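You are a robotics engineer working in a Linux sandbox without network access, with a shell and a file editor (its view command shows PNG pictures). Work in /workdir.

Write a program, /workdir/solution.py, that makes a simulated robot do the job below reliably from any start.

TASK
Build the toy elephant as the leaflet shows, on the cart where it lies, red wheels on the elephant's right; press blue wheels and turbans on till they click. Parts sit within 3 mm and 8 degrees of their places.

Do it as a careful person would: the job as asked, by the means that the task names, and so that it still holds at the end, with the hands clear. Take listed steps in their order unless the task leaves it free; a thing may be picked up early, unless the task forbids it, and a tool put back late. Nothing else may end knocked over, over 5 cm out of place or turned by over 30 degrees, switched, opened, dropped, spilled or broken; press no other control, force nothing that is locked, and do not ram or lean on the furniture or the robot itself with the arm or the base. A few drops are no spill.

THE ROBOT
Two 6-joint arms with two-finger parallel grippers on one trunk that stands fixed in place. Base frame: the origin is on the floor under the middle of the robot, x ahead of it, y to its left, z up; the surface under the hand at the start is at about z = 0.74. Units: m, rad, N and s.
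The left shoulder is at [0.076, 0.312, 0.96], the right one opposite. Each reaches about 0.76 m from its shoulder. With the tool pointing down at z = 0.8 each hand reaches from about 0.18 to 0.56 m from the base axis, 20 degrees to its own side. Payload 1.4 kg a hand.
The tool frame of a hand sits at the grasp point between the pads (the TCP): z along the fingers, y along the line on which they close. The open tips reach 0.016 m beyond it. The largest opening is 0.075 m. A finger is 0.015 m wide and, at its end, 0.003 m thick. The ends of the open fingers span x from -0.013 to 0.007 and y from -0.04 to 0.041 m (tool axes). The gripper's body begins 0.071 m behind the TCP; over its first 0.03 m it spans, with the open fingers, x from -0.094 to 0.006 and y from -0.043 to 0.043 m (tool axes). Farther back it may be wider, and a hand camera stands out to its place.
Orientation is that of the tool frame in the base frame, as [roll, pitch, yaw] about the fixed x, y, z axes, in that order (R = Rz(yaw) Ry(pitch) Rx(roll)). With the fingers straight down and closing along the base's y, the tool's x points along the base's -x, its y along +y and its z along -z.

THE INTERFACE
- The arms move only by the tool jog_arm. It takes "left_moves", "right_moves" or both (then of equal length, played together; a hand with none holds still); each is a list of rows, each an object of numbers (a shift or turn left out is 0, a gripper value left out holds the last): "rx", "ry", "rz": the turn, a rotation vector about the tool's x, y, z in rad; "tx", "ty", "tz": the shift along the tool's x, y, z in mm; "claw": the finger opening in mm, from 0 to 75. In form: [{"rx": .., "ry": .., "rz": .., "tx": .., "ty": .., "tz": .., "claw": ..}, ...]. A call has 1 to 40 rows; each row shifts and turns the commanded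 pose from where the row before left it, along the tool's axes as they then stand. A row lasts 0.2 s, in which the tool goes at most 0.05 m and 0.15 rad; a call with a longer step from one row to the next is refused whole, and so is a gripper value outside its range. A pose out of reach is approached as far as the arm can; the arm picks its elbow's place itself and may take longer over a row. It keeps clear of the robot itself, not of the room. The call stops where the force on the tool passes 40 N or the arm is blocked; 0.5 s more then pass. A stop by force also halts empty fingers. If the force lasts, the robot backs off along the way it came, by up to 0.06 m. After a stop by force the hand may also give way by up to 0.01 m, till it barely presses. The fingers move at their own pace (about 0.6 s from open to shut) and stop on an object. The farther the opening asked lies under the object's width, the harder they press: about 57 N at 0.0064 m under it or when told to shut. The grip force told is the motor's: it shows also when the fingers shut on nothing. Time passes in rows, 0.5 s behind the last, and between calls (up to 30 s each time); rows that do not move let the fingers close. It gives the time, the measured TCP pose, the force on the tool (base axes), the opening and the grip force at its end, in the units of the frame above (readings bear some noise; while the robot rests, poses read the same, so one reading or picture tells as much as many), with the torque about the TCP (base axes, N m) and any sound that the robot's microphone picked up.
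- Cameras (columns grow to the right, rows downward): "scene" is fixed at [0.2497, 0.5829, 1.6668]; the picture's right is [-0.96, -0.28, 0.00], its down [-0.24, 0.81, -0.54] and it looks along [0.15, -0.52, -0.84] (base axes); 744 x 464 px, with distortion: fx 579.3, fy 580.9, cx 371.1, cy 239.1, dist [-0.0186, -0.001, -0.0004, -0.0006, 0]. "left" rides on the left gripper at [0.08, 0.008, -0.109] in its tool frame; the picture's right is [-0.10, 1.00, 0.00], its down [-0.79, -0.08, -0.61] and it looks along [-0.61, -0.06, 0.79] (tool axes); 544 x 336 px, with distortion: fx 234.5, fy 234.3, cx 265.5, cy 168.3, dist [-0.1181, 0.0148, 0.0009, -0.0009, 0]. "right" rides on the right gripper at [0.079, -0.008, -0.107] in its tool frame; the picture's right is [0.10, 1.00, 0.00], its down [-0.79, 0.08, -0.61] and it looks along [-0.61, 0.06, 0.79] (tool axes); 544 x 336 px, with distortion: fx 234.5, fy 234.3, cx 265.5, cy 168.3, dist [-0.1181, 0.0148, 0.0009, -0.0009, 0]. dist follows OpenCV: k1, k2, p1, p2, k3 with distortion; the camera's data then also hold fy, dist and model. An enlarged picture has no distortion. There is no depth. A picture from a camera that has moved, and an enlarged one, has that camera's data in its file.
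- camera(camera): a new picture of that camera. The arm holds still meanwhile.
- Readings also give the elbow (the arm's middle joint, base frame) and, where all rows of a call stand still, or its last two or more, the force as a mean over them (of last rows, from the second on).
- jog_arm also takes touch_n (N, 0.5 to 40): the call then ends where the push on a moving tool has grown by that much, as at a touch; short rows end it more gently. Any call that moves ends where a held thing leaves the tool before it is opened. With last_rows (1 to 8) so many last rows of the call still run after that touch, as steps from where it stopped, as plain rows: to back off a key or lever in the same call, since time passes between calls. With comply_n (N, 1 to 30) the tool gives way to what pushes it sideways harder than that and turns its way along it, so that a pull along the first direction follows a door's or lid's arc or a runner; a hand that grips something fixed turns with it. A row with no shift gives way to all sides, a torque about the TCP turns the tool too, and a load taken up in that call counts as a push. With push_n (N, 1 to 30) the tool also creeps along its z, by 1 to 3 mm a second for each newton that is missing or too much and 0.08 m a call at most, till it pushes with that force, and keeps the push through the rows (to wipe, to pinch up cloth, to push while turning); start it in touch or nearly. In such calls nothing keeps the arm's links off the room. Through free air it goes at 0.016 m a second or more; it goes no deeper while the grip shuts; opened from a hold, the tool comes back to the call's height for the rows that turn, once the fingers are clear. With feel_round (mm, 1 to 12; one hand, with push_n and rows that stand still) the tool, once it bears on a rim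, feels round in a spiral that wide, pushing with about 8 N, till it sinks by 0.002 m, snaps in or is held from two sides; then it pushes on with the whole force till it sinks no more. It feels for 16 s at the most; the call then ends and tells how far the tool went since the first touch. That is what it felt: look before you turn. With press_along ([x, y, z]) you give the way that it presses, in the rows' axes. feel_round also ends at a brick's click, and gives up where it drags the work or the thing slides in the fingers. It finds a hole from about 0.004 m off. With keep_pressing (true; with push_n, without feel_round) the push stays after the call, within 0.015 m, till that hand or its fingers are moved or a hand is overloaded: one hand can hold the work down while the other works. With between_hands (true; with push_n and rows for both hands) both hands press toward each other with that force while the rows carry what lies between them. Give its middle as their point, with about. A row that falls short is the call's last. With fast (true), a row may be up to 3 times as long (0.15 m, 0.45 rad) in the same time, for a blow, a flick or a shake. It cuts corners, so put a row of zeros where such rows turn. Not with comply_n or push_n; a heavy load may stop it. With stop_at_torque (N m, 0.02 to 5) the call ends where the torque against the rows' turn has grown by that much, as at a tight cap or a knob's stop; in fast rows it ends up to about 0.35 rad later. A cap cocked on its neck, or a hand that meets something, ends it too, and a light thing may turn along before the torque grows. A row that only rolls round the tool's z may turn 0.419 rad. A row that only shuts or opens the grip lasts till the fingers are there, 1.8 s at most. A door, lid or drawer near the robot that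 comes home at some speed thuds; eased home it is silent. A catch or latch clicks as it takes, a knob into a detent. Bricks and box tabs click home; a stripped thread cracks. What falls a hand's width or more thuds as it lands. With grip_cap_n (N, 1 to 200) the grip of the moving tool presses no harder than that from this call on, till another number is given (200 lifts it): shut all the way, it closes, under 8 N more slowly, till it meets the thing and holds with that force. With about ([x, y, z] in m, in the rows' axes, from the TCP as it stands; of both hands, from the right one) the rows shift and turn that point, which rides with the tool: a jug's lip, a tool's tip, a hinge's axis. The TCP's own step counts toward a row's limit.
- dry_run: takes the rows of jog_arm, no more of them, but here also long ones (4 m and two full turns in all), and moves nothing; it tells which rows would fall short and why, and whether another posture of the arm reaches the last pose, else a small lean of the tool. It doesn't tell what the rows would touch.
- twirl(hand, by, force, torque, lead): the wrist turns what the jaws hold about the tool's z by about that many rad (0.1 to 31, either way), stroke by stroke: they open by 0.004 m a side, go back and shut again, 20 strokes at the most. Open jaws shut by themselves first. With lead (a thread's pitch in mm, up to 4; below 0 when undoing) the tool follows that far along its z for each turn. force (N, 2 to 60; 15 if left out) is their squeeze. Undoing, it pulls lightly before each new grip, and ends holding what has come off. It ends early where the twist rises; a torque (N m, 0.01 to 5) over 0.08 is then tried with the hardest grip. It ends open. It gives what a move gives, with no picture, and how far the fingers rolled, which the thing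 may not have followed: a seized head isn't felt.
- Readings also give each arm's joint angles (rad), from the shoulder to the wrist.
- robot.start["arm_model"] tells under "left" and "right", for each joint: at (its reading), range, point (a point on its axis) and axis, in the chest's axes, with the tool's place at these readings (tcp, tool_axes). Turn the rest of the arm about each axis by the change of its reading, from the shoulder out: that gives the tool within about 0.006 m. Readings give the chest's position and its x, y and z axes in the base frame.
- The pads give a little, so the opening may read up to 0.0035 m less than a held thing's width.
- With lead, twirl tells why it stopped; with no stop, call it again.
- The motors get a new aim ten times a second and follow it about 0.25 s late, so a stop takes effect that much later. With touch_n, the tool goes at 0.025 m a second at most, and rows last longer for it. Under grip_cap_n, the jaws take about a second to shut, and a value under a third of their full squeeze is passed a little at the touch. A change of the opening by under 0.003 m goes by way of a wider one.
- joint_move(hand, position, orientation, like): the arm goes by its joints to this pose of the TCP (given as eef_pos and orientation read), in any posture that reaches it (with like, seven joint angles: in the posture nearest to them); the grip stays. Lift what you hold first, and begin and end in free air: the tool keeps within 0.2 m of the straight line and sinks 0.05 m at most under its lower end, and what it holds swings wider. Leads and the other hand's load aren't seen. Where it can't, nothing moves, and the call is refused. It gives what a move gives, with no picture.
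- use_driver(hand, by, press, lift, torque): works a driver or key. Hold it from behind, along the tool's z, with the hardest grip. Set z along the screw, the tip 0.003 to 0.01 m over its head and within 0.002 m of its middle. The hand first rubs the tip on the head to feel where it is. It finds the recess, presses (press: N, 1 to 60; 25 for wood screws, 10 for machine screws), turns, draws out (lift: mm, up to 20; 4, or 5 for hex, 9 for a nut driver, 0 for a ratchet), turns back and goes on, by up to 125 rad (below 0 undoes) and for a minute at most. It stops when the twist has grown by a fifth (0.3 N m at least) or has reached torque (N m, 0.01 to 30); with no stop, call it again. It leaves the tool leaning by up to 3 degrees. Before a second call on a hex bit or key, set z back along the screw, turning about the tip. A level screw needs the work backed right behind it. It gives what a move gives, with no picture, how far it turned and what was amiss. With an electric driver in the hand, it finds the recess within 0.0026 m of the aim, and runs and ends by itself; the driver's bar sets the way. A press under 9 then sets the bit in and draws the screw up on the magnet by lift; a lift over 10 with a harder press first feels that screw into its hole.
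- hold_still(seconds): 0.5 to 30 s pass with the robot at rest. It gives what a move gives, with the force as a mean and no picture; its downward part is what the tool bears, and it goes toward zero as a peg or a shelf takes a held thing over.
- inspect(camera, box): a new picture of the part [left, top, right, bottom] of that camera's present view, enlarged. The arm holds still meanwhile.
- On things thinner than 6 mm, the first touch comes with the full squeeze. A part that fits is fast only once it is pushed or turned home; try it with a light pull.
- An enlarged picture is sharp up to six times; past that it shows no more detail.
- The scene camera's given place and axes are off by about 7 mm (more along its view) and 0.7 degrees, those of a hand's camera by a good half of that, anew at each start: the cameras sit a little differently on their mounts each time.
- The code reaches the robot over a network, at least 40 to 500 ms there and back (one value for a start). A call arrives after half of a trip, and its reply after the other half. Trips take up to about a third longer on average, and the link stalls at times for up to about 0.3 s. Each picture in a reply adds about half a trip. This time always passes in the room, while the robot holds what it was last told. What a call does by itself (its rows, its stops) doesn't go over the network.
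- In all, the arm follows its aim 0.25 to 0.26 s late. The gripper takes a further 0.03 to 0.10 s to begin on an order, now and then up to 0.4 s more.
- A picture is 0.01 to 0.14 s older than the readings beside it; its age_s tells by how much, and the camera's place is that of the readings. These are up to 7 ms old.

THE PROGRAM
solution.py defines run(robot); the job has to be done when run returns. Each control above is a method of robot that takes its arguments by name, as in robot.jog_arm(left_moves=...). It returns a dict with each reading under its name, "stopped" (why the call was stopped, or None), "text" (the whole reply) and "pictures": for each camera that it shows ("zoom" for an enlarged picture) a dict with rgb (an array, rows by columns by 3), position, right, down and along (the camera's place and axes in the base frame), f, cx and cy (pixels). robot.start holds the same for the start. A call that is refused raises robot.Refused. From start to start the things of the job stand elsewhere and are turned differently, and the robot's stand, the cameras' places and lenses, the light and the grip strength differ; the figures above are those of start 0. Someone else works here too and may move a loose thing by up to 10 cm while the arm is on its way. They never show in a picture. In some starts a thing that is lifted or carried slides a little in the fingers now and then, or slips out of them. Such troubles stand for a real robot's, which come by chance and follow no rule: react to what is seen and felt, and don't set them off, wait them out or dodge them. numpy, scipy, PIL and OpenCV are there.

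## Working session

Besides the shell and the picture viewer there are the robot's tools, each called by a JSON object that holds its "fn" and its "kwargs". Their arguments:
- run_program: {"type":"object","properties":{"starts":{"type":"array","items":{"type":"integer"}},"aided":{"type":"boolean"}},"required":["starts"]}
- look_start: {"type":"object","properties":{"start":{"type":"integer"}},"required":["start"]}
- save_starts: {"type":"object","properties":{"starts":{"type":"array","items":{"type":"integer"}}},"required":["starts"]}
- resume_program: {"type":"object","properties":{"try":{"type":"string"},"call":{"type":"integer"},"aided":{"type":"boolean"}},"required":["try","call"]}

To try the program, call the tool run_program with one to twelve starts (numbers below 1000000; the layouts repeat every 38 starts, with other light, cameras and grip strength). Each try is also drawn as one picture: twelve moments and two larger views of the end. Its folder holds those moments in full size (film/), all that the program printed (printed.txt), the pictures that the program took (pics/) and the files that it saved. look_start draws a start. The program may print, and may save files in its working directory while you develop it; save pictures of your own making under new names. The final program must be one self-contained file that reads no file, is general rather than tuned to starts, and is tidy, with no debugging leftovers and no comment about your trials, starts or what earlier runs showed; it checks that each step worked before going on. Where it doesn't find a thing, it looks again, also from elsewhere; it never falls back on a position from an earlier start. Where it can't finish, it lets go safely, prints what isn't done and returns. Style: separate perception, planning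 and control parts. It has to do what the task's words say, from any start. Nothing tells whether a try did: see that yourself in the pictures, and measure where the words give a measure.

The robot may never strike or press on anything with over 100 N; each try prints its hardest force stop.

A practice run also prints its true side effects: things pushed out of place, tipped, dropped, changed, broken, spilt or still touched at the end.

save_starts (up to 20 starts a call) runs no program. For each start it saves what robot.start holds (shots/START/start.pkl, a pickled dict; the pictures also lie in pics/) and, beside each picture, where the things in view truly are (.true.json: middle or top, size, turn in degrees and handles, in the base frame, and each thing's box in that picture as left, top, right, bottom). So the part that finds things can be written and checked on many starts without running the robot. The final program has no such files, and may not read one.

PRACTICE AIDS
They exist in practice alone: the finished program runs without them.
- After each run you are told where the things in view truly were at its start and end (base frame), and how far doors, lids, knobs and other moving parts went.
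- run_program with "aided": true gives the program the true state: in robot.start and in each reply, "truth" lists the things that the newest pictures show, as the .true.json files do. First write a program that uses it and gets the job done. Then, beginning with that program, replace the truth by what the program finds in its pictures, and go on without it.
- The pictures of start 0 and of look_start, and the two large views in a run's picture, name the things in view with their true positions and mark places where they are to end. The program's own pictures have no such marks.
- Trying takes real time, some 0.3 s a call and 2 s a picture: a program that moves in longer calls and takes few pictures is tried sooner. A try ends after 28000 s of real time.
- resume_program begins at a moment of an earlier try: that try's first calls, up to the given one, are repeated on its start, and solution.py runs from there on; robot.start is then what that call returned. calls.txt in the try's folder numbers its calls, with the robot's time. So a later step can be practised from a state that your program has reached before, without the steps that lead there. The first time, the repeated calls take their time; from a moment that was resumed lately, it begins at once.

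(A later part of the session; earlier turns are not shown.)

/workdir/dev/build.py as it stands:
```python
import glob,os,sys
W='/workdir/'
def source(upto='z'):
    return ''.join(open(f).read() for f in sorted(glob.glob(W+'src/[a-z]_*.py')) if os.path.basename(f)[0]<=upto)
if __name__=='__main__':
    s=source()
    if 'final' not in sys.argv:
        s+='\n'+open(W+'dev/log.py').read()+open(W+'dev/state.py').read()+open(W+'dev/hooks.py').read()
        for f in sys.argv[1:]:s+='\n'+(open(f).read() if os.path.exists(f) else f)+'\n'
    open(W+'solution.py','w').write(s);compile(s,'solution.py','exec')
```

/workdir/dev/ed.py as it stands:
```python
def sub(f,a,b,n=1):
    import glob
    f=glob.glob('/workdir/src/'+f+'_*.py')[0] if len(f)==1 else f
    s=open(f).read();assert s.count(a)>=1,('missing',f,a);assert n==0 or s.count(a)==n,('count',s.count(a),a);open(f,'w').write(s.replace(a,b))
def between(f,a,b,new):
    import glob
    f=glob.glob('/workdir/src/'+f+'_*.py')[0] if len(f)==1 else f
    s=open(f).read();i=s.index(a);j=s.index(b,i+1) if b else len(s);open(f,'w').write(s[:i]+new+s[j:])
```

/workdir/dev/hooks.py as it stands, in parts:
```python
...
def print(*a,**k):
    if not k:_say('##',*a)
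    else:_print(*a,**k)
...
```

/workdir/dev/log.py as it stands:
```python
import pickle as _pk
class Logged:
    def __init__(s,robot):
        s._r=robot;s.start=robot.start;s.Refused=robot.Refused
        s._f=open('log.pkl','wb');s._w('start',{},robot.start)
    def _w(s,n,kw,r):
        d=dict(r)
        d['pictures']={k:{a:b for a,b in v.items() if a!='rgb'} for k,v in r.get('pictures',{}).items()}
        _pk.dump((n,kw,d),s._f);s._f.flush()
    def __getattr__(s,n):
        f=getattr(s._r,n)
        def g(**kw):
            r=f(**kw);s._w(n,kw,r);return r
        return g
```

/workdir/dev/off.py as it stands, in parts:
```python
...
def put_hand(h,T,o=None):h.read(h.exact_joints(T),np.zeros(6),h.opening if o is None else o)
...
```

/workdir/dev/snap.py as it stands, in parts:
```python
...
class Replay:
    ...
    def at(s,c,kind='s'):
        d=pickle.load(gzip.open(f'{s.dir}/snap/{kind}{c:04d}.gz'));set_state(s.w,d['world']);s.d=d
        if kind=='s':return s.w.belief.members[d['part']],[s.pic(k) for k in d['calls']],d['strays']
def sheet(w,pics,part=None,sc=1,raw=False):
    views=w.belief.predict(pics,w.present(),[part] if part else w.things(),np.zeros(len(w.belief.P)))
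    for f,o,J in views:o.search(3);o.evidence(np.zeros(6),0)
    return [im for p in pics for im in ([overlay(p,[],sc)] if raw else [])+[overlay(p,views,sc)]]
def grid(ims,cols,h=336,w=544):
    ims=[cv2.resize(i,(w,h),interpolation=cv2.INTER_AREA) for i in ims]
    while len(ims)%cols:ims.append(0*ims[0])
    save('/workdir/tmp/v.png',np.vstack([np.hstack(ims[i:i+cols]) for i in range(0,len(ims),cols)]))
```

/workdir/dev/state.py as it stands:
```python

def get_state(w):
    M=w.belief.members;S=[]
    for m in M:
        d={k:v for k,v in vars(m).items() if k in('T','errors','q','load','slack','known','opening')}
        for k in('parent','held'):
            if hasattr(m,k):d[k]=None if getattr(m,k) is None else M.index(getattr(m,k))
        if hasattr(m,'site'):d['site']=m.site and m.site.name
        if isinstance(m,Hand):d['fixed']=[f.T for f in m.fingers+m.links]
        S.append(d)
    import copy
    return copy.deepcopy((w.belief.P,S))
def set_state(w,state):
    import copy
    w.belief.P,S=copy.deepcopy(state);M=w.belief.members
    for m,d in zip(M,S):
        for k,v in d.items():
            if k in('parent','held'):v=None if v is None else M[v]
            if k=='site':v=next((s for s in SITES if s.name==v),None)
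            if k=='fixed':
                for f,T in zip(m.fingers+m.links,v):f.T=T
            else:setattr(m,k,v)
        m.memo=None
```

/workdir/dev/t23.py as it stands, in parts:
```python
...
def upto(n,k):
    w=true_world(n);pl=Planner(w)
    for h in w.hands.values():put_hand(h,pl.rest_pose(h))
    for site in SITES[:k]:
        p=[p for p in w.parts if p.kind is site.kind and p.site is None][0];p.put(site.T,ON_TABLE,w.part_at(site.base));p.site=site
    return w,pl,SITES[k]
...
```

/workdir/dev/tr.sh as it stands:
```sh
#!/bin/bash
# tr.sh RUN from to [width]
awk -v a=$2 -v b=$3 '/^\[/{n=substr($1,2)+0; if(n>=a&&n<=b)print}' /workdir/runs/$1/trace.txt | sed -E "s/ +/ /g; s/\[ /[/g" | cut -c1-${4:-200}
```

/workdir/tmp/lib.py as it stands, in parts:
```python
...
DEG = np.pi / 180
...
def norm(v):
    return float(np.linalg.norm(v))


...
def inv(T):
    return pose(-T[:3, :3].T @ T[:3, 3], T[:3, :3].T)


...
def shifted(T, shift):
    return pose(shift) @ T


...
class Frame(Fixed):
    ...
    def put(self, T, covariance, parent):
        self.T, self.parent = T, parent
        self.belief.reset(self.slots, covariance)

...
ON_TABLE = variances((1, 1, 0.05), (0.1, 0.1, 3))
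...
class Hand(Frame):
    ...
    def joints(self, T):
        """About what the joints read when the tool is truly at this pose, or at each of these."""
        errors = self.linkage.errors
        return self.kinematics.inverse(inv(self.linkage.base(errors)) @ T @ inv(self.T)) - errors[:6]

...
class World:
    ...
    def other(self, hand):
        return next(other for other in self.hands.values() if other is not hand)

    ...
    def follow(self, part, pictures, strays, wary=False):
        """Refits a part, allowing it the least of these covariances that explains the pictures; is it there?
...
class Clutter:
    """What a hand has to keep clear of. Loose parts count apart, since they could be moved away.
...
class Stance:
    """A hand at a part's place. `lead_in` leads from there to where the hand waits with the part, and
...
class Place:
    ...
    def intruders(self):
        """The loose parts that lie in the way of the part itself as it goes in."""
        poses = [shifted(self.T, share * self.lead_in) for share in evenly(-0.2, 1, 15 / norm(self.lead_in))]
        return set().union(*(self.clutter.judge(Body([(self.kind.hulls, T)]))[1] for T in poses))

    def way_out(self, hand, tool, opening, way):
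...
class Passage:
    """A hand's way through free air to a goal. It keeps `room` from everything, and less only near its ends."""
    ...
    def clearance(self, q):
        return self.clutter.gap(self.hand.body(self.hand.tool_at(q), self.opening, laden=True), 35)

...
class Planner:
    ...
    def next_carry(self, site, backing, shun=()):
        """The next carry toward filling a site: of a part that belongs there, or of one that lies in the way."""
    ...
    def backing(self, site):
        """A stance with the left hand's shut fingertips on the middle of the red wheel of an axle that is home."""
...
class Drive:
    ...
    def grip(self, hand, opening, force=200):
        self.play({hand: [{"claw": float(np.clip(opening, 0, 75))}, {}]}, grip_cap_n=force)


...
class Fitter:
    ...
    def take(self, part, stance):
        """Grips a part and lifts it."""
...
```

```bash
cd /workdir/dev && (ALL=1 python t13.py 4 & ALL=1 python t13.py 10; wait); cat > t24.py <<'EOF'
from t23 import *
w,pl,site=upto(8,2);b=pl.backing(site.base);t=pl.next_carry(site,b);h=t.take.hand;p=t.part
put_hand(h,t.take.tool,t.take.grip.width);p.put(inv(t.take.grip.T),ON_TABLE,h);h.held=p;put_hand(h,shifted(t.take.tool,t.take.lead_in))
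o=w.other(h);c=Clutter(w,[p],Stance(0,o,None,o.pose,o.opening));G=shifted(t.leave.tool,t.leave.lead_in);ps=Passage(h,h.opening,c,G,9)
print(ps.end_rooms,np.array(ps.ends)/DEG,[round(ps.clearance(h.joints(shifted(G,z*Z))),1) for z in range(0,80,8)])
print([(q.kind.name,q.centre) for q in w.parts if norm(q.centre-G[:3,3])<100],G[:3,3])
EOF
python t24.py
```

```text
4 [533. 130.] 73s clear-tur:l1.2(0,0)> b0.5axl:l0.4(0,0) clear-ele:l3.2(30,30)> b0.7axl:l0.7(10,25) b0.5whe:r1.6(40,40) b0.7whe:r12.9(15,15)>[5s] clear-gua:l0.2(20,20)>[8s] b0.7whe:r4.7(-15,-47)[6s] ele:l0.1(10,10) ear:r5.2(51s,50) sad:l5.0(40,40)> sad:l0.2(20,20) sea:l0.4(20,20) rid:l2.2(30,30) rid:l5.8(50,50)>[8s] rid:l1.5(-20,-20) tur:l2.1(30,30) tur:l1.6(20,20) par:l3.2(51,-80)[10s] gua:l2.6(50,50) gua:l1.4(-10,-10)
10 [383. 180.] 81s b0.5axl:l0.4(0,0) clear-ele:l0.0(0,0)> b0.5axl:l0.4(0,0) clear-ele:r0.0(-0,0)>[30s] b0.5whe:r1.6(40,40)[6s] b0.5whe:r1.7(35,35) ele:l0.5(0,-0) ear:l0.5(20,20) sad:l0.0(0,0) sea:l0.2(0,0) rid:l1.1(0,0) rid:l1.7(40,40) tur:l1.1(0,0) tur:l1.0(0,0) par:l3.5(59,-70) gua:l0.3(0,0) gua:r4.4(-10,-10)> gua:l1.4(-0,0)[5s]
[np.float64(7.811411746935621), np.float64(2.3242182357464785)] [[ 34.57  27.18 121.74   6.19  57.61 -47.79]
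 [ 49.55  34.39 118.47  -5.04  64.81 -32.76]] [np.float64(3.3), np.float64(2.5), np.float64(-2.5), np.float64(-4.2), np.float64(-4.2), np.float64(-4.2), np.float64(-4.2), np.float64(-4.2), np.float64(-1.3), np.float64(5.8)]
[('axle', array([302.9, 129. , 767.6])), ('wheel', array([268.  , -20.01, 767.6 ])), ('wheel', array([347.98, -20.03, 792.59])), ('parasol', array([326.  ,  31.  , 775.97]))] [302.9   56.6  772.96]
```

```bash
cd /workdir && cat > tmp/e.py <<'EOF'
from ed import *
sub('g','''15 / norm(self.lead_in))]
''','''15 / norm(self.lead_in))]
        poses += [shifted(poses[-1], height * Z) for height in (20, 40)]
''')
EOF
PYTHONPATH=dev python tmp/e.py && python dev/build.py 'MOST_SETBACKS=3' && rm -rf runs/00[2-9]* runs/01[0-8]* && (nohup sh -c 'for i in $(seq 200); do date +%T; free -m | sed -n 2p; uptime; sleep 60; done' > tmp/mem.txt 2>&1 &)
```

```text
(no output)
```

{"fn": "run_program", "kwargs": {"starts": [0,2,4,5,8,9,10,17], "aided": true}}

```text
start 0: the program ran to its end; ended at 3022 s after 1574 calls; force stops 1, the hardest at 43 N; side effects: none; picture: runs/022_start0/film.png
truly, at the start (base frame, m): red wheel with axle middle [0.318, 0.28, 0.768], turned -69.0 degrees; red wheel with axle middle [0.398, 0.28, 0.768], turned -69.0 degrees; wooden elephant middle [0.558, 0.37, 0.791], turned 152.0 degrees; elephant ears middle [0.533, -0.107, 0.77], turned -90.0 degrees; red saddle middle [0.486, 0.2, 0.76], turned -45.0 degrees; yellow seat middle [0.367, 0.424, 0.751], turned 17.0 degrees; toy parasol middle [0.494, -0.017, 0.776], turned -89.0 degrees; blue rider middle [0.598, -0.087, 0.764], turned 144.0 degrees; green guard middle [0.268, -0.143, 0.762], turned 41.0 degrees; blue rider middle [0.376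, 0.009, 0.764], turned -62.0 degrees; green guard middle [0.259, -0.209, 0.762], turned -109.0 degrees; blue wheel middle [0.318, -0.07, 0.768], turned 180.0 degrees; blue wheel middle [0.398, -0.07, 0.768], turned 180.0 degrees; orange turban middle [0.599, -0.033, 0.748], turned 129.0 degrees; orange turban middle [0.309, 0.019, 0.748], turned -41.0 degrees; gilt spire middle [0.273, -0.48, 0.76], turned -90.0 degrees
truly, at the end (base frame, m): red wheel with axle middle [0.514, 0.082, 0.765], turned -178.0 degrees; red wheel with axle middle [0.356, 0.078, 0.788], turned 180.0 degrees; wooden elephant middle [0.393, 0.162, 0.796], turned -157.0 degrees; elephant ears middle [0.369, 0.152, 0.767], turned 114.0 degrees; red saddle middle [0.433, 0.179, 0.76], turned 23.0 degrees; yellow seat middle [0.513, 0.005, 0.766], turned -1.0 degrees; toy parasol middle [0.441, -0.013, 0.775], turned 121.0 degrees; blue rider middle [0.546, -0.019, 0.75], turned -6.0 degrees; green guard middle [0.277, 0.005, 0.762], turned -128.0 degrees; blue rider middle [0.292, 0.148, 0.75], turned -61.0 degrees; green guard middle [0.552, 0.083, 0.798], turned -42.0 degrees; blue wheel middle [0.357, 0.04, 0.788], turned 180.0 degrees; blue wheel middle [0.515, 0.044, 0.765], turned -178.0 degrees; orange turban middle [0.544, -0.045, 0.751], turned -84.0 degrees; orange turban middle [0.267, 0.14, 0.75], turned 110.0 degrees; gilt spire middle [0.273, -0.48, 0.76], turned -90.0 degrees
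[842] ## Setback at the rear guard: the hand doesn't get to its pose
[1228] ## Setback at the front axle: stopped in row 11 (left hand): the force on the tool passed its limit at 43 N (the readings are from after the stop); the commanded pose is now the measured one
[1361] ## Setback at the front axle: the hand doesn't get to its pose
[1455] ## Setback at the front axle: the hand doesn't get to its pose
[1570] ## Setback at the front axle: the hand doesn't get to its pose
[1574] ## Stopped, since the hand doesn't get to its pose. Not done: front axle, rear axle, elephant, ears, saddle, seat, rear rider, front rider, rear turban, front turban, parasol, rear guard, front guard.

start 2: the program ran to its end; ended at 1579 s after 1039 calls; force stops 0; side effects: none; picture: runs/022_start2/film.png
truly, at the start (base frame, m): red wheel with axle middle [0.318, 0.28, 0.768], turned -69.0 degrees; red wheel with axle middle [0.398, 0.28, 0.768], turned -69.0 degrees; wooden elephant middle [0.515, 0.194, 0.791], turned 9.0 degrees; elephant ears middle [0.533, -0.107, 0.77], turned -90.0 degrees; red saddle middle [0.516, 0.263, 0.76], turned -164.0 degrees; yellow seat middle [0.477, 0.362, 0.751], turned 8.0 degrees; toy parasol middle [0.301, -0.26, 0.776], turned -78.0 degrees; blue rider middle [0.608, -0.122, 0.764], turned -34.0 degrees; green guard middle [0.702, -0.174, 0.762], turned -12.0 degrees; blue rider middle [0.46, -0.066, 0.764], turned 164.0 degrees; green guard middle [0.455, -0.279, 0.762], turned 107.0 degrees; blue wheel middle [0.318, -0.07, 0.768], turned 180.0 degrees; blue wheel middle [0.398, -0.07, 0.768], turned 180.0 degrees; orange turban middle [0.423, -0.216, 0.748], turned -55.0 degrees; orange turban middle [0.628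, -0.225, 0.748], turned 72.0 degrees; pine toy cart middle [0.433, 0.08, 0.776], turned 180.0 degrees
truly, at the end (base frame, m): red wheel with axle middle [0.512, 0.078, 0.767], turned 0.0 degrees; red wheel with axle middle [0.352, 0.079, 0.767], turned 1.0 degrees; wooden elephant middle [0.41, 0.08, 0.839], turned 180.0 degrees; elephant ears middle [0.382, 0.08, 0.866], turned -90.0 degrees; red saddle middle [0.436, 0.08, 0.862], turned -180.0 degrees; yellow seat middle [0.436, 0.08, 0.893], turned 5.0 degrees; toy parasol middle [0.435, 0.08, 0.943], turned -165.0 degrees; blue rider middle [0.413, 0.078, 0.916], turned -89.0 degrees; green guard middle [0.702, -0.174, 0.762], turned -12.0 degrees; blue rider middle [0.459, 0.082, 0.916], turned -119.0 degrees; green guard middle [0.545, 0.079, 0.805], turned -103.0 degrees; blue wheel middle [0.512, 0.04, 0.767], turned 13.0 degrees; blue wheel middle [0.352, 0.041, 0.767], turned 180.0 degrees; orange turban middle [0.459, 0.082, 0.942], turned 67.0 degrees; orange turban middle [0.413, 0.078, 0.942], turned 178.0 degrees; gilt spire middle [0.273, -0.48, 0.76], turned -90.0 degrees
[545] ## Setback at the front rider: the rider isn't where it was
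[875] ## Setback at the rear guard: it doesn't sit in its place
[978] ## Setback at the rear guard: it doesn't sit in its place
[1011] ## Setback at the rear guard: no clear path
[1037] ## Setback at the rear guard: no clear path
[1039] ## Stopped, since no clear path. Not done: rear guard, front guard.

start 4: the program ran to its end; ended at 1896 s after 1117 calls; force stops 0; side effects: none; picture: runs/022_start4/film.png
truly, at the start (base frame, m): red wheel with axle middle [0.418, 0.33, 0.768], turned -69.0 degrees; red wheel with axle middle [0.498, 0.33, 0.768], turned -69.0 degrees; wooden elephant middle [0.627, 0.306, 0.791], turned -98.0 degrees; elephant ears middle [0.633, -0.057, 0.77], turned -90.0 degrees; red saddle middle [0.706, 0.375, 0.76], turned 94.0 degrees; yellow seat middle [0.473, 0.456, 0.751], turned 163.0 degrees; toy parasol middle [0.478, -0.138, 0.776], turned -104.0 degrees; blue rider middle [0.652, 0.028, 0.764], turned -98.0 degrees; green guard middle [0.341, 0.02, 0.762], turned -161.0 degrees; blue rider middle [0.35, -0.21, 0.764], turned -150.0 degrees; green guard middle [0.524, 0.029, 0.762], turned 73.0 degrees; blue wheel middle [0.418, -0.02, 0.768], turned 180.0 degrees; blue wheel middle [0.498, -0.02, 0.768], turned 180.0 degrees; orange turban middle [0.423, 0.185, 0.748], turned -142.0 degrees; orange turban middle [0.347, 0.106, 0.748], turned 5.0 degrees; pine toy cart middle [0.533, 0.13, 0.776], turned 180.0 degrees
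truly, at the end (base frame, m): red wheel with axle middle [0.613, 0.129, 0.767], turned -1.0 degrees; wooden elephant middle [0.511, 0.13, 0.839], turned 179.0 degrees; elephant ears middle [0.483, 0.131, 0.866], turned -91.0 degrees; red saddle middle [0.537, 0.13, 0.862], turned 178.0 degrees; yellow seat middle [0.537, 0.13, 0.893], turned 178.0 degrees; toy parasol middle [0.536, 0.13, 0.943], turned -59.0 degrees; blue rider middle [0.515, 0.13, 0.916], turned 120.0 degrees; green guard middle [0.602, 0.131, 0.803], turned -26.0 degrees; blue rider middle [0.559, 0.129, 0.916], turned -140.0 degrees; green guard middle [0.645, 0.13, 0.805], turned -151.0 degrees; blue wheel middle [0.453, 0.092, 0.767], turned 179.0 degrees; blue wheel middle [0.612, 0.091, 0.767], turned -1.0 degrees; orange turban middle [0.515, 0.13, 0.942], turned -99.0 degrees; orange turban middle [0.559, 0.129, 0.942], turned -57.0 degrees; green altar block middle [0.383, -0.57, 0.753], turned -86.0 degrees; gilt spire middle [0.373, -0.43, 0.76], turned -90.0 degrees
[779] ## Setback at the parasol: it doesn't sit in its place
[890] ## Setback at the rear guard: it doesn't sit in its place
[946] ## Setback at the rear guard: the hand doesn't get to its pose
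[1044] ## Setback at the rear guard: it doesn't sit in its place
[1114] ## Setback at the rear guard: it doesn't sit in its place
[1117] ## Stopped, since it doesn't sit in its place. Not done: rear guard, front guard.

start 5: the program ran to its end; ended at 2789 s after 1676 calls; force stops 0; side effects: none; picture: runs/022_start5/film.png
truly, at the start (base frame, m): red wheel with axle middle [0.318, 0.23, 0.768], turned -69.0 degrees; red wheel with axle middle [0.398, 0.23, 0.768], turned -69.0 degrees; wooden elephant middle [0.528, 0.266, 0.791], turned -7.0 degrees; elephant ears middle [0.533, -0.157, 0.77], turned -90.0 degrees; red saddle middle [0.235, 0.416, 0.76], turned 54.0 degrees; yellow seat middle [0.33, 0.365, 0.751], turned 4.0 degrees; toy parasol middle [0.577, -0.286, 0.776], turned 70.0 degrees; blue rider middle [0.579, -0.069, 0.764], turned -154.0 degrees; green guard middle [0.363, -0.228, 0.762], turned -144.0 degrees; blue rider middle [0.476, -0.164, 0.764], turned 13.0 degrees; green guard middle [0.247, -0.307, 0.762], turned 100.0 degrees; blue wheel middle [0.318, -0.12, 0.768], turned 180.0 degrees; blue wheel middle [0.398, -0.12, 0.768], turned 180.0 degrees; orange turban middle [0.506, -0.013, 0.748], turned -134.0 degrees; orange turban middle [0.313, -0.233, 0.748], turned 13.0 degrees; pine toy cart middle [0.433, 0.03, 0.776], turned 180.0 degrees
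truly, at the end (base frame, m): red wheel with axle middle [0.518, 0.031, 0.765], turned -180.0 degrees; red wheel with axle middle [0.359, 0.028, 0.788], turned -180.0 degrees; wooden elephant middle [0.428, 0.029, 0.85], turned -180.0 degrees; elephant ears middle [0.405, 0.03, 0.882], turned -90.0 degrees; red saddle middle [0.457, 0.03, 0.869], turned 1.0 degrees; yellow seat middle [0.465, -0.036, 0.77], turned 16.0 degrees; toy parasol middle [0.272, -0.419, 0.776], turned 130.0 degrees; green guard middle [0.556, 0.03, 0.797], turned -169.0 degrees; blue rider middle [0.49, -0.126, 0.75], turned -5.0 degrees; green guard middle [0.277, -0.046, 0.762], turned -116.0 degrees; blue wheel middle [0.36, -0.01, 0.788], turned 1.0 degrees; blue wheel middle [0.518, -0.007, 0.765], turned -180.0 degrees; orange turban middle [0.509, -0.065, 0.75], turned -127.0 degrees; orange turban middle [0.493, -0.152, 0.75], turned -172.0 degrees; gilt spire middle [0.273, -0.53, 0.76], turned -90.0 degrees; red parcel middle [0.323, 0.615, 0.757], turned -93.0 degrees
[1100] ## Setback at the rear guard: the hand doesn't get to its pose
[1377] ## Setback at the front axle: it doesn't sit in its place
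[1503] ## Setback at the front axle: it doesn't sit in its place
[1589] ## Setback at the front axle: it doesn't sit in its place
[1674] ## Setback at the front axle: it doesn't sit in its place
[1676] ## Stopped, since it doesn't sit in its place. Not done: front axle, rear axle, elephant, seat, rear rider, front rider, rear turban, front turban, parasol, rear guard, front guard.

start 8: the program ran to its end; ended at 1429 s after 751 calls; force stops 0; side effects: none; picture: runs/022_start8/film.png
truly, at the start (base frame, m): red wheel with axle middle [0.268, 0.33, 0.768], turned -69.0 degrees; red wheel with axle middle [0.348, 0.33, 0.768], turned -69.0 degrees; wooden elephant middle [0.537, 0.394, 0.791], turned -79.0 degrees; elephant ears middle [0.483, -0.057, 0.77], turned -90.0 degrees; red saddle middle [0.372, 0.451, 0.76], turned 53.0 degrees; yellow seat middle [0.495, 0.217, 0.751], turned 178.0 degrees; toy parasol middle [0.326, 0.031, 0.776], turned 65.0 degrees; blue rider middle [0.198, 0.055, 0.764], turned 149.0 degrees; green guard middle [0.185, 0.171, 0.762], turned 124.0 degrees; blue rider middle [0.404, -0.222, 0.764], turned 168.0 degrees; green guard middle [0.297, -0.121, 0.762], turned 29.0 degrees; blue wheel middle [0.268, -0.02, 0.768], turned 180.0 degrees; blue wheel middle [0.348, -0.02, 0.768], turned 180.0 degrees; orange turban middle [0.556, -0.065, 0.748], turned 50.0 degrees; orange turban middle [0.274, -0.197, 0.748], turned 35.0 degrees; pine toy cart middle [0.383, 0.13, 0.776], turned 180.0 degrees
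truly, at the end (base frame, m): red wheel with axle middle [0.303, 0.129, 0.767], turned 0.0 degrees; wooden elephant middle [0.361, 0.13, 0.839], turned 180.0 degrees; elephant ears middle [0.333, 0.13, 0.866], turned -90.0 degrees; red saddle middle [0.387, 0.13, 0.862], turned -1.0 degrees; yellow seat middle [0.387, 0.13, 0.893], turned 179.0 degrees; toy parasol middle [0.326, 0.031, 0.776], turned 65.0 degrees; blue rider middle [0.198, 0.055, 0.764], turned 149.0 degrees; green guard middle [0.185, 0.171, 0.762], turned 124.0 degrees; green guard middle [0.297, -0.121, 0.762], turned 29.0 degrees; blue wheel middle [0.303, 0.091, 0.767], turned 180.0 degrees; green altar block middle [0.233, -0.57, 0.753], turned -86.0 degrees; gilt spire middle [0.223, -0.43, 0.76], turned -90.0 degrees; green roof tier middle [0.298, -0.469, 0.748], turned -84.0 degrees; jar middle [0.313, 0.605, 0.756], turned -90.0 degrees; orange roof tier middle [0.298, -0.393, 0.748], turned -89.0 degrees; red parcel middle [0.273, 0.715, 0.757], turned -93.0 degrees
[526] ## Setback at the rear rider: the rider isn't where it was
[565] ## Setback at the saddle: the saddle isn't where it was
[628] ## Setback at the saddle: no way to do it was found
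[689] ## Setback at the saddle: no way to do it was found
[750] ## Setback at the saddle: no way to do it was found
[751] ## Stopped, since no way to do it was found. Not done: saddle, rear rider, front rider, rear turban, front turban, parasol, rear guard, front guard.

start 9: the program ran to its end; ended at 1878 s after 1023 calls; force stops 0; side effects: none; picture: runs/022_start9/film.png
truly, at the start (base frame, m): red wheel with axle middle [0.268, 0.28, 0.768], turned -69.0 degrees; red wheel with axle middle [0.348, 0.28, 0.768], turned -69.0 degrees; wooden elephant middle [0.511, 0.308, 0.791], turned -120.0 degrees; elephant ears middle [0.483, -0.107, 0.77], turned -90.0 degrees; red saddle middle [0.514, 0.158, 0.76], turned 89.0 degrees; yellow seat middle [0.19, 0.35, 0.751], turned 85.0 degrees; toy parasol middle [0.492, -0.272, 0.776], turned 44.0 degrees; blue rider middle [0.411, -0.067, 0.764], turned -173.0 degrees; green guard middle [0.283, 0.017, 0.762], turned -33.0 degrees; blue rider middle [0.539, 0.016, 0.764], turned -72.0 degrees; green guard middle [0.411, -0.279, 0.762], turned -161.0 degrees; blue wheel middle [0.268, -0.07, 0.768], turned 180.0 degrees; blue wheel middle [0.348, -0.07, 0.768], turned 180.0 degrees; orange turban middle [0.396, 0.202, 0.748], turned -102.0 degrees; orange turban middle [0.295, -0.231, 0.748], turned -13.0 degrees; pine toy cart middle [0.383, 0.08, 0.776], turned 180.0 degrees
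truly, at the end (base frame, m): red wheel with axle middle [0.303, 0.078, 0.767], turned -178.0 degrees; red wheel with axle middle [0.463, 0.08, 0.767], turned 1.0 degrees; wooden elephant middle [0.361, 0.079, 0.839], turned -179.0 degrees; elephant ears middle [0.332, 0.079, 0.866], turned -89.0 degrees; red saddle middle [0.387, 0.079, 0.862], turned -179.0 degrees; yellow seat middle [0.386, 0.08, 0.893], turned -176.0 degrees; toy parasol middle [0.386, 0.08, 0.943], turned -133.0 degrees; green guard middle [0.493, 0.092, 0.808], turned 145.0 degrees; blue rider middle [0.363, 0.078, 0.916], turned -74.0 degrees; green guard middle [0.27, -0.011, 0.762], turned -32.0 degrees; blue wheel middle [0.464, 0.042, 0.767], turned 2.0 degrees; blue wheel middle [0.304, 0.04, 0.767], turned 2.0 degrees; orange turban middle [0.363, 0.078, 0.942], turned -43.0 degrees; gilt spire middle [0.223, -0.48, 0.76], turned -90.0 degrees; jar middle [0.313, 0.555, 0.756], turned -90.0 degrees; green roof tier middle [0.298, -0.519, 0.748], turned -84.0 degrees
[748] ## Setback at the rear guard: it doesn't sit in its place
[808] ## Setback at the rear guard: the hand doesn't get to its pose
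[897] ## Setback at the rear guard: the hand doesn't get to its pose
[1000] ## Setback at the rear guard: the hand doesn't get to its pose
[1023] ## Stopped, since the hand doesn't get to its pose. Not done: rear guard, front guard.

start 10: the program ran to its end; ended at 1487 s after 953 calls; force stops 0; side effects: none; picture: runs/022_start10/film.png
truly, at the start (base frame, m): red wheel with axle middle [0.268, 0.38, 0.768], turned -69.0 degrees; red wheel with axle middle [0.348, 0.38, 0.768], turned -69.0 degrees; wooden elephant middle [0.489, 0.344, 0.791], turned 2.0 degrees; elephant ears middle [0.483, -0.007, 0.77], turned -90.0 degrees; red saddle middle [0.294, 0.49, 0.76], turned -48.0 degrees; yellow seat middle [0.519, 0.442, 0.751], turned -83.0 degrees; toy parasol middle [0.561, 0.056, 0.776], turned 91.0 degrees; blue rider middle [0.367, -0.106, 0.764], turned 25.0 degrees; green guard middle [0.269, 0.079, 0.762], turned 7.0 degrees; blue rider middle [0.442, -0.195, 0.764], turned -77.0 degrees; green guard middle [0.535, -0.068, 0.762], turned -39.0 degrees; blue wheel middle [0.268, 0.03, 0.768], turned 180.0 degrees; blue wheel middle [0.348, 0.03, 0.768], turned 180.0 degrees; orange turban middle [0.312, 0.089, 0.748], turned -124.0 degrees; orange turban middle [0.426, 0.021, 0.748], turned -102.0 degrees; pine toy cart middle [0.383, 0.18, 0.776], turned 180.0 degrees
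truly, at the end (base frame, m): red wheel with axle middle [0.463, 0.181, 0.767], turned 1.0 degrees; red wheel with axle middle [0.304, 0.178, 0.767], turned 1.0 degrees; wooden elephant middle [0.362, 0.179, 0.839], turned -179.0 degrees; elephant ears middle [0.334, 0.179, 0.866], turned -89.0 degrees; red saddle middle [0.387, 0.18, 0.862], turned 1.0 degrees; yellow seat middle [0.387, 0.18, 0.893], turned 1.0 degrees; green guard middle [0.496, 0.185, 0.806], turned 137.0 degrees; green guard middle [0.256, -0.051, 0.762], turned -86.0 degrees; blue wheel middle [0.304, 0.14, 0.767], turned 2.0 degrees; blue wheel middle [0.464, 0.143, 0.767], turned 179.0 degrees; green altar block middle [0.233, -0.52, 0.753], turned -86.0 degrees; gilt spire middle [0.223, -0.38, 0.76], turned -90.0 degrees; green roof tier middle [0.298, -0.419, 0.748], turned -84.0 degrees; pine shrine floor middle [0.403, -0.58, 0.754], turned -90.0 degrees; orange roof tier middle [0.298, -0.343, 0.748], turned -89.0 degrees; red roof tier middle [0.298, -0.255, 0.748], turned -94.0 degrees
[686] ## Setback at the parasol: it doesn't sit in its place
[795] ## Setback at the rear guard: it doesn't sit in its place
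[850] ## Setback at the rear guard: the hand doesn't get to its pose
[858] ## Setback at the rear guard: the guard isn't seen in the hand
[933] ## Setback at the rear guard: the hand doesn't get to its pose
[953] ## Stopped, since the hand doesn't get to its pose. Not done: rear guard, front guard.

start 17: the program ran to its end; ended at 1555 s after 1031 calls; force stops 0; side effects: none; picture: runs/022_start17/film.png
truly, at the start (base frame, m): red wheel with axle middle [0.418, 0.28, 0.768], turned -69.0 degrees; red wheel with axle middle [0.498, 0.28, 0.768], turned -69.0 degrees; wooden elephant middle [0.656, 0.309, 0.791], turned -92.0 degrees; elephant ears middle [0.633, -0.107, 0.77], turned -90.0 degrees; red saddle middle [0.627, 0.176, 0.76], turned 79.0 degrees; yellow seat middle [0.422, 0.159, 0.751], turned -10.0 degrees; toy parasol middle [0.761, -0.182, 0.776], turned 108.0 degrees; blue rider middle [0.369, -0.019, 0.764], turned 171.0 degrees; green guard middle [0.503, 0.17, 0.762], turned -144.0 degrees; blue rider middle [0.577, -0.096, 0.764], turned 85.0 degrees; green guard middle [0.423, -0.138, 0.762], turned 153.0 degrees; blue wheel middle [0.418, -0.07, 0.768], turned 180.0 degrees; blue wheel middle [0.498, -0.07, 0.768], turned 180.0 degrees; orange turban middle [0.41, -0.234, 0.748], turned 153.0 degrees; orange turban middle [0.423, 0.017, 0.748], turned -108.0 degrees; jar middle [0.463, 0.555, 0.756], turned -90.0 degrees
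truly, at the end (base frame, m): red wheel with axle middle [0.453, 0.08, 0.767], turned -1.0 degrees; red wheel with axle middle [0.613, 0.078, 0.767], turned -1.0 degrees; wooden elephant middle [0.512, 0.08, 0.839], turned 179.0 degrees; elephant ears middle [0.483, 0.08, 0.866], turned -92.0 degrees; red saddle middle [0.537, 0.08, 0.862], turned 179.0 degrees; yellow seat middle [0.537, 0.08, 0.893], turned 0.0 degrees; toy parasol middle [0.536, 0.08, 0.943], turned 56.0 degrees; blue rider middle [0.559, 0.08, 0.916], turned -160.0 degrees; green guard middle [0.645, 0.077, 0.805], turned -139.0 degrees; blue rider middle [0.514, 0.08, 0.916], turned 143.0 degrees; green guard middle [0.605, 0.07, 0.803], turned 157.0 degrees; blue wheel middle [0.452, 0.042, 0.767], turned 2.0 degrees; orange turban middle [0.514, 0.08, 0.942], turned -118.0 degrees; orange turban middle [0.559, 0.08, 0.942], turned -135.0 degrees; gilt spire middle [0.373, -0.48, 0.76], turned -90.0 degrees; green altar block middle [0.383, -0.62, 0.753], turned -86.0 degrees
[778] ## Setback at the rear guard: it doesn't sit in its place
[830] ## Setback at the rear guard: the hand doesn't get to its pose
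[936] ## Setback at the rear guard: it doesn't sit in its place
[1028] ## Setback at the rear guard: it doesn't sit in its place
[1031] ## Stopped, since it doesn't sit in its place. Not done: rear guard, front guard.
```

```bash
cd /workdir && sed -n '30,33p;90,93p' tmp/mem.txt && for r in runs/022*; do echo $r; grep -h "!!\|END" $r/trace.txt | grep -v "snap" | cut -c1-150 | head -8; grep -h "inspect -> .*\(guard\|parasol\)" $r/trace.txt | head -4 | sed -E "s/ +/ /g"; done
```

```text
 00:49:37 up  3:38,  0 users,  load average: 1.25, 1.59, 1.45
00:50:37
Mem:            3984        1610        1928          13         678        2374
 00:50:37 up  3:39,  0 users,  load average: 1.06, 1.47, 1.42
 01:09:38 up  3:58,  0 users,  load average: 1.84, 1.21, 1.13
01:10:38
Mem:            3984        1685        1689          13         855        2299
 01:10:38 up  3:59,  0 users,  load average: 2.13, 1.44, 1.22
runs/022_start0
[848]   !! heard: thud, thud, thud
[1228]  !! stops so far: 1, the hardest at 43 N
[1228]  !! stopped in row 11 (left hand): the force on the tool passed its limit at 43 N (the readings are from after the stop); the commanded pose is
[1229] !! stops so far: 1, the hardest at 43 N
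[1230] !! stops so far: 1, the hardest at 43 N
[1231] !! stops so far: 1, the hardest at 43 N
[1232] !! stops so far: 1, the hardest at 43 N
[1234]   !! stops so far: 1, the hardest at 43 N
[730] inspect -> parasol [-0.3 -0.4 -0.2] [-0.1 0.3 -0. ]
[782] inspect -> rear guard [-0.4 0.5 -4.5] [ 0.1 0.1 -0. ]
[812] inspect -> parasol [-0.2 0. -0.1] [ 0.2 0.4 -0. ]
[814] inspect -> rear guard [-0.4 0.5 -4.5] [ 0.4 0.1 -0. ]
runs/022_start10
[953] END robot time 1487.3 cpu 222
[686] inspect -> parasol [-0.8 -0. 0.1] [-3.1 3.2 -0. ]
[712] inspect -> parasol [-0.5 -0.2 0.2] [-3.1 3. -0. ]
[753] inspect -> parasol [-0.3 -0. -0.2] [0.5 0.1 0. ]
[795] inspect -> rear guard [-0.3 0.2 -4.4] [-0.2 0.1 0. ]
runs/022_start17
[1031] END robot time 1555.4 cpu 215
[737] inspect -> parasol [-0.9 0.6 0.1] [0.4 0.3 0. ]
[778] inspect -> rear guard [ 0.3 -0.4 -4.6] [ 0.1 0.4 -0. ]
[800] inspect -> parasol [-0.7 0.4 0.2] [0.5 0.2 0. ]
[802] inspect -> rear guard [ 0.3 -0.4 -4.5] [ 0.4 0.1 -0. ]
runs/022_start2
[1039] END robot time 1579.3 cpu 302
[836] inspect -> parasol [-0.1 -0.1 0. ] [ 0.1 -0.2 0. ]
[875] inspect -> rear guard [-0.8 -0.2 -4.4] [ 0.4 -0.1 -0. ]
[900] inspect -> parasol [-0.3 0. 0.1] [ 0.2 0.1 -0. ]
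[901] inspect -> rear guard [-0.7 -0.1 -4.5] [ 0.1 -0. -0. ]
runs/022_start4
[1117] END robot time 1896.3 cpu 259
[779] inspect -> parasol [-0.6 -0.3 0.3] [-0.6 3.4 0. ]
[810] inspect -> parasol [-0.4 -0.2 0.2] [-0.7 3.4 0. ]
[846] inspect -> parasol [-0.4 -0. -0.3] [-0.6 0.1 0. ]
[890] inspect -> rear guard [-0.6 0.2 -4.2] [ 0.2 0.2 -0. ]
runs/022_start5
[1106]   !! heard: thud, thud, thud, thud
[1676] END robot time 2788.8 cpu 479
[875] inspect -> parasol [-0.2 0.1 -0.1] [ 0.2 0.2 -0. ]
[935] inspect -> rear guard [-0.5 -0.1 -4.5] [-0.2 -0. 0. ]
[965] inspect -> parasol [-0.1 0. -0.1] [0.2 0. 0. ]
[966] inspect -> rear guard [-0.6 -0.2 -4.5] [-0.2 -0.2 0. ]
runs/022_start8
[417]  !! stopped in row 13 (left hand): the held thing left the tool; the commanded pose is now the measured one
[751] END robot time 1428.9 cpu 201
runs/022_start9
[1023] END robot time 1878.2 cpu 216
[696] inspect -> parasol [-0.2 0.3 0. ] [ 0.2 0.4 -0. ]
[748] inspect -> rear guard [-0. 0.4 -4.7] [-0.2 -0.2 0. ]
[773] inspect -> parasol [-0.1 0.2 -0. ] [0.3 0.2 0. ]
[775] inspect -> rear guard [-0.4 0.6 -4.6] [0.2 0.4 0. ]
```

```bash
cd /workdir && grep ADVANCE runs/022_start0/trace.txt | sed -n 15,22p; dev/tr.sh 022_start0 770 850 220
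```

```text
[645] ADVANCE front turban t=1015 real=1424 cpu=113
[684] ADVANCE parasol t=1082 real=1508 cpu=122
[730] ADVANCE rear guard t=1166 real=1620 cpu=135
[814] ADVANCE rear guard t=1320 real=1838 cpu=168
[1083] ADVANCE front axle t=2111 real=2666 cpu=286
[1248] ADVANCE front axle t=2367 real=3017 cpu=381
[1388] ADVANCE front axle t=2628 real=3345 cpu=446
[1482] ADVANCE front axle t=2833 real=3599 cpu=481
[772] follow -> guard True l0.74x93 r0.40x51 s0.51x59 / l0.74x94 r0.43x53 s0.48x57 err[0.4 -0.1 -0.6] sd[0.15, 0.17, 0.21] inhand[5. 0.1 26.9][-0.316, -0.002, -0.949] w16.3
[773] settle -> None 8.3 d=8.0 lat[-0.1 0.3 -0. ] F[-5.3 2.4 0.4]
[775] stir -> None 0.0 d=0.6 lat[-0. 0.2 -0. ] F[-3.1 1.1 0.2]
[775] feed -> True 0.0 d=0.6 lat[-0. 0.2 -0. ] F[-3.1 1.1 0.2]
[776] lean -> None 3.0 d=-3.0 lat[-0.4 0.2 0. ] F[-8.1 3. -0.3]
[782] follow -> guard True l0.75x88 r0.56x84 s0.67x85 / l0.75x88 r0.60x83 s0.68x84 err[0.7 -0.5 -0. ] sd[0.17, 0.21, 0.22]
[782] inspect -> rear guard [-0.4 0.5 -4.5] [0.1 0.1 -0. ]
[782] ## Setback at the rear guard: it doesn't sit in its place
[786] follow -> axle True s0.92x160 / s0.92x160 err[0.2 0.6 0.4] sd[0.1, 0.16, 0.24]
[786] inspect -> front axle [0. 0. -0.] [0.2 0. 0.3]
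[787] follow -> axle True s0.90x160 / s0.92x160 err[0.3 0.3 0.1] sd[0.11, 0.13, 0.2]
[787] inspect -> rear axle [0. 0.4 -0.2] [0.1 0. 0.3]
[787] follow -> wheel False / err[-159.5 -0.7 0.2] sd[0.2, 0.15, 0.28]
[788] view -> left True [-122.1 -102.8 161.9]
[790] follow -> wheel True l0.86x160 l0.83x132 / l0.86x160 l0.84x130 err[0.4 0.3 0.6] sd[0.14, 0.12, 0.17]
[790] inspect -> front blue wheel [-0. 0. -0.] [-0. -0. -0.]
[791] follow -> wheel True l0.76x160 / l0.74x160 err[0.6 0.5 0.3] sd[0.19, 0.13, 0.17]
[791] inspect -> rear blue wheel [0. 0.3 0. ] [0.1 0. 0.2]
[793] follow -> elephant True l0.82x73 s0.80x160 / l0.78x70 s0.80x160 err[1.3 -0. 0.4] sd[0.09, 0.12, 0.11]
[793] inspect -> elephant [0.2 0.2 0.4] [0.2 -0.1 -0.1]
[795] follow -> ears True l0.63x49 s0.75x111 / l0.65x50 s0.72x113 err[0.1 0.7 1.5] sd[0.11, 0.14, 0.13]
[795] inspect -> ears [-0.1 -0.2 0. ] [-0.1 0. -0.3]
[796] follow -> saddle False s0.70x85 / s0.83x90 err[1.3 0.4 0.7] sd[0.06, 0.08, 0.1]
[797] view -> left True [-160.7 134.7 212. ]
[800] follow -> saddle True l0.64x57 s0.73x85 l0.52x34 / l0.68x58 s0.83x73 l0.54x34 err[1.6 -0.5 -2.2] sd[0.28, 0.29, 0.56]
[800] inspect -> saddle [1. -2.1 -2.5] [-4.6 -2.1 0.9]
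[802] follow -> seat True l0.72x109 s0.73x96 / l0.70x109 s0.72x95 err[0.8 -0.3 0.2] sd[0.09, 0.11, 0.12]
[802] inspect -> seat [-0.4 -0.3 -0. ] [-0.3 -0.4 1. ]
[803] follow -> rider True l0.81x74 / l0.84x72 err[0.6 0.5 -0.3] sd[0.15, 0.16, 0.16]
[803] inspect -> rear rider [0.3 0.2 -0.2] [0. 0.4 -0. ]
[805] follow -> rider True l0.78x72 s0.78x55 / l0.78x71 s0.77x54 err[0.1 0.1 -0.1] sd[0.13, 0.14, 0.15]
[805] inspect -> front rider [-0. -0.1 -0.3] [0.2 0. 0. ]
[806] follow -> turban True l0.73x160 / l0.73x160 err[0.5 0.5 0.1] sd[0.17, 0.17, 0.18]
[806] inspect -> rear turban [-0.2 0.1 0.2] [0.8 0.5 0. ]
[808] follow -> turban True l0.67x112 s0.82x83 / l0.69x112 s0.80x80 err[0.3 0.1 0.1] sd[0.13, 0.15, 0.17]
[808] inspect -> front turban [0.3 0.2 0. ] [1.1 0.6 0. ]
[809] follow -> parasol False l0.73x142 / l0.76x141 err[0.6 -0.3 0.5] sd[0.09, 0.11, 0.12]
[810] view -> left True [-31.2 176.8 176.4]
[812] follow -> parasol True l0.86x128 l0.77x92 / l0.86x128 l0.78x92 err[0.6 -0.3 0.6] sd[0.13, 0.17, 0.16]
[812] inspect -> parasol [-0.2 0. -0.1] [0.2 0.4 -0. ]
[814] follow -> guard True l0.74x88 s0.75x83 / l0.74x85 s0.74x84 err[0.8 -0.3 0.1] sd[0.13, 0.15, 0.18]
[814] inspect -> rear guard [-0.4 0.5 -4.5] [0.4 0.1 -0. ]
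[814] ADVANCE rear guard t=1320 real=1838 cpu=168
[817] follow -> guard True l0.72x87 s0.73x83 / l0.73x88 s0.73x84 err[0.8 -0.2 0.2] sd[0.2, 0.23, 0.29]
[817] next_carry rear guard None .
[817] next_carry -> <guard 0.5 to rear guard>
[817] take guard <left c0.1 z[-0.24, -0.24, -0.94] x[-0.7 -0.7 0.3] at[270.4 -139.8 768.1] o36>
[821] follow -> guard True l0.69x54 s0.83x83 l0.52x30 / l0.69x50 s0.84x81 l0.54x31 err[-0.1 0.7 -0. ] sd[0.13, 0.15, 0.07]
[826] follow -> guard True l0.69x69 / l0.70x72 err[0.3 0.6 -0. ] sd[0.37, 0.32, 0.07]
[829] follow -> guard True l0.73x57 / l0.73x60 err[-0.2 -0.2 -0.2] sd[0.62, 0.51, 0.68] inhand[-7. 0.1 28.3][0.333, -0.003, -0.943] w16.3
[829] bring <guard 0.5 to rear guard>
[831] follow -> guard True l0.70x56 / l0.75x40 err[0.8 1.4 -0.6] sd[0.29, 0.31, 1.15] inhand[-10.1 -0.4 26.9][0.424, 0.011, -0.906] w16.3
[831] insert <left c0.1 z[0.0, -0.33, -0.94] x[0. -0.9 0.3] at[546.2 83.2 816.7] o36> rear guard
[832] view -> right True [-248.7 -89.5 87.4]
[842] ## Setback at the rear guard: the hand doesn't get to its pose
[844] put_back left
[846] follow -> guard True l0.80x37 r0.38x58 / l0.80x37 r0.39x56 / l0.79x40 r0.38x56 err[-0.5 2. -1.5] sd[0.3, 0.26, 0.94] inhand[-10.1 -0.8 26.7][0.421, 0.021, -0.907] w16.3
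[846] bring <guard 0.2 to [277.5 2.3 740.2]>
[848] !! heard: thud, thud, thud
```

```bash
cd /workdir && grep -h "##" runs/022_start8/trace.txt | cut -c1-150; dev/tr.sh 022_start8 405 470 200 | grep -v "inspect ->"; cd dev; cat > t25.py <<'EOF'
from snap import *
r=Replay(sys.argv[1]);ims=[]
for c in sys.argv[2:]:
    p,pics,st=r.at(int(c));r.w.follow(p,pics,st[:1]);ims+=sheet(r.w,pics[:2],None,2,True)
grid(ims,2,460,744)
EOF
python t25.py 022_start0 800
```

```text
[417] ## Setback at the seat: stopped in row 13 (left hand): the held thing left the tool; the commanded pose is now the measured one
[526] ## Setback at the rear rider: the rider isn't where it was
[565] ## Setback at the saddle: the saddle isn't where it was
[628] ## Setback at the saddle: no way to do it was found
[689] ## Setback at the saddle: no way to do it was found
[750] ## Setback at the saddle: no way to do it was found
[751] ## Stopped, since no way to do it was found. Not done: saddle, rear rider, front rider, rear turban, front turban, parasol, rear guard, front gu
[408] follow -> seat True l0.79x155 l0.77x155 / l0.81x156 l0.77x155 err[-2.7 0.5 -0.3] sd[0.28, 0.2, 0.07]
[412] follow -> seat True l0.76x157 / l0.74x156 err[-2.1 0.3 -0.3] sd[0.36, 0.27, 0.07]
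[416] follow -> seat True l0.64x149 / l0.66x151 err[-2.2 1.1 0.3] sd[0.42, 0.3, 0.34] inhand[2.1 0.1 20.4][-0.006, -0.01, -1.0] w33.7
[416] bring <seat 0.3 to seat>
[417] !! stopped in row 13 (left hand): the held thing left the tool; the commanded pose is now the measured one
[417] ## Setback at the seat: stopped in row 13 (left hand): the held thing left the tool; the commanded pose is now the measured one
[420] follow -> axle False / err[-1.3 0.3 0.5] sd[0.12, 0.1, 0.14]
[421] view -> left True [-177.7 1.6 176.7]
[423] follow -> axle True l0.83x46 l0.78x23 / l0.80x47 l0.79x24 err[-1.1 0.2 0.6] sd[0.16, 0.12, 0.17]
[423] follow -> axle False / err[-1. 1.1 1. ] sd[0.14, 0.11, 0.11]
[424] view -> left True [-88.9 152.7 175.8]
[426] follow -> axle True l0.85x122 l0.79x70 / l0.86x130 l0.80x73 err[-1.2 1.4 0.7] sd[0.13, 0.13, 0.16]
[427] follow -> wheel True s0.84x127 / s0.85x127 err[-0.8 0. 0.5] sd[0.12, 0.17, 0.16]
[427] follow -> wheel False / err[-1.7 0.9 0.5] sd[0.28, 0.15, 0.29]
[428] view -> left True [-78.6 -136.7 159.1]
[430] follow -> wheel True l0.84x160 l0.88x145 / l0.85x160 l0.88x144 err[-1.5 0.8 0.8] sd[0.14, 0.16, 0.18]
[431] follow -> elephant True l0.70x110 / l0.70x109 err[-0.8 0.2 0.3] sd[0.12, 0.16, 0.12]
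[432] follow -> ears False l0.75x67 / l0.80x66 err[-1.1 0.5 1.6] sd[0.13, 0.2, 0.14]
[433] view -> left True [-135.7 -112.4 175.5]
[435] follow -> ears True l0.71x53 l0.81x55 / l0.74x57 l0.81x56 err[-1.4 0.6 1.5] sd[0.16, 0.16, 0.17]
[435] follow -> saddle False l0.83x30 l0.85x22 / l0.83x30 l0.85x22 err[-1.7 1. 0.3] sd[0.11, 0.15, 0.11]
[436] view -> left True [-29.3 165.7 169.2]
[438] follow -> saddle True l0.79x77 l0.74x61 / l0.75x70 l0.74x56 err[-1.7 0.9 0.3] sd[0.13, 0.16, 0.15]
[438] ADVANCE seat t=760 real=1023 cpu=87
[440] follow -> turban False s0.00x160 / s0.00x160 err[-1.2 1.3 0.4] sd[0.09, 0.12, 0.08]
[443] find -> seat False scene up1.00
[445] find -> turban False scene up0.00
[446] view -> left True [17.8 112.4 310.6]
[447] observe -> left 0.77x482 cart[-1.2 0.2 0.4]
[449] find -> seat False left up-1.00
[450] find -> turban True left [-1.3 1.4 0.4] [554.7 -63.6 748.4] up1.00
[451] view -> left True [-17.8 112.6 310.4]
[452] observe -> left 0.77x75 cart[-1.2 0.2 0.4]
[453] find -> seat True left [-2.4 1.2 -0.2] [353.6 456.2 750.8] up-1.00
[453] next_carry seat None .
[453] next_carry -> <seat 6.9 to [350.9 447.8 774.9]>
[453] take seat <left c1.5 z[0.76, 0.07, -0.64] x[-0.6 -0.1 -0.8] at[343.7 455.4 756.8] o52>
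[457] follow -> seat True l0.64x84 l0.77x84 / l0.68x85 l0.77x85 err[-2.6 1.3 -0.2] sd[0.36, 0.21, 0.09]
[462] follow -> seat True l0.57x49 / l0.76x50 err[-2.4 -0.2 -0.4] sd[0.76, 1.46, 0.2]
[467] follow -> seat True l0.87x39 / l0.87x38 err[-1.9 -0. -0.8] sd[0.54, 0.32, 0.56] inhand[-10.3 -0.2 4.4][0.757, -0.005, 0.653] w33.7
[467] bring <seat 6.9 to [350.9 447.8 774.9]>
[469] follow -> seat True l0.27x39 / l0.65x50 err[-2.6 0.6 0.8] sd[0.58, 0.26, 0.77] inhand[-7.7 -0.1 6.6][0.764, 0.001, 0.645] w33.5
[469] set_down <left c0.4 z[-0.0, 0.65, -0.76] x[0. 0.8 0.7] at[351.2 452.7 785. ] o52> .
```

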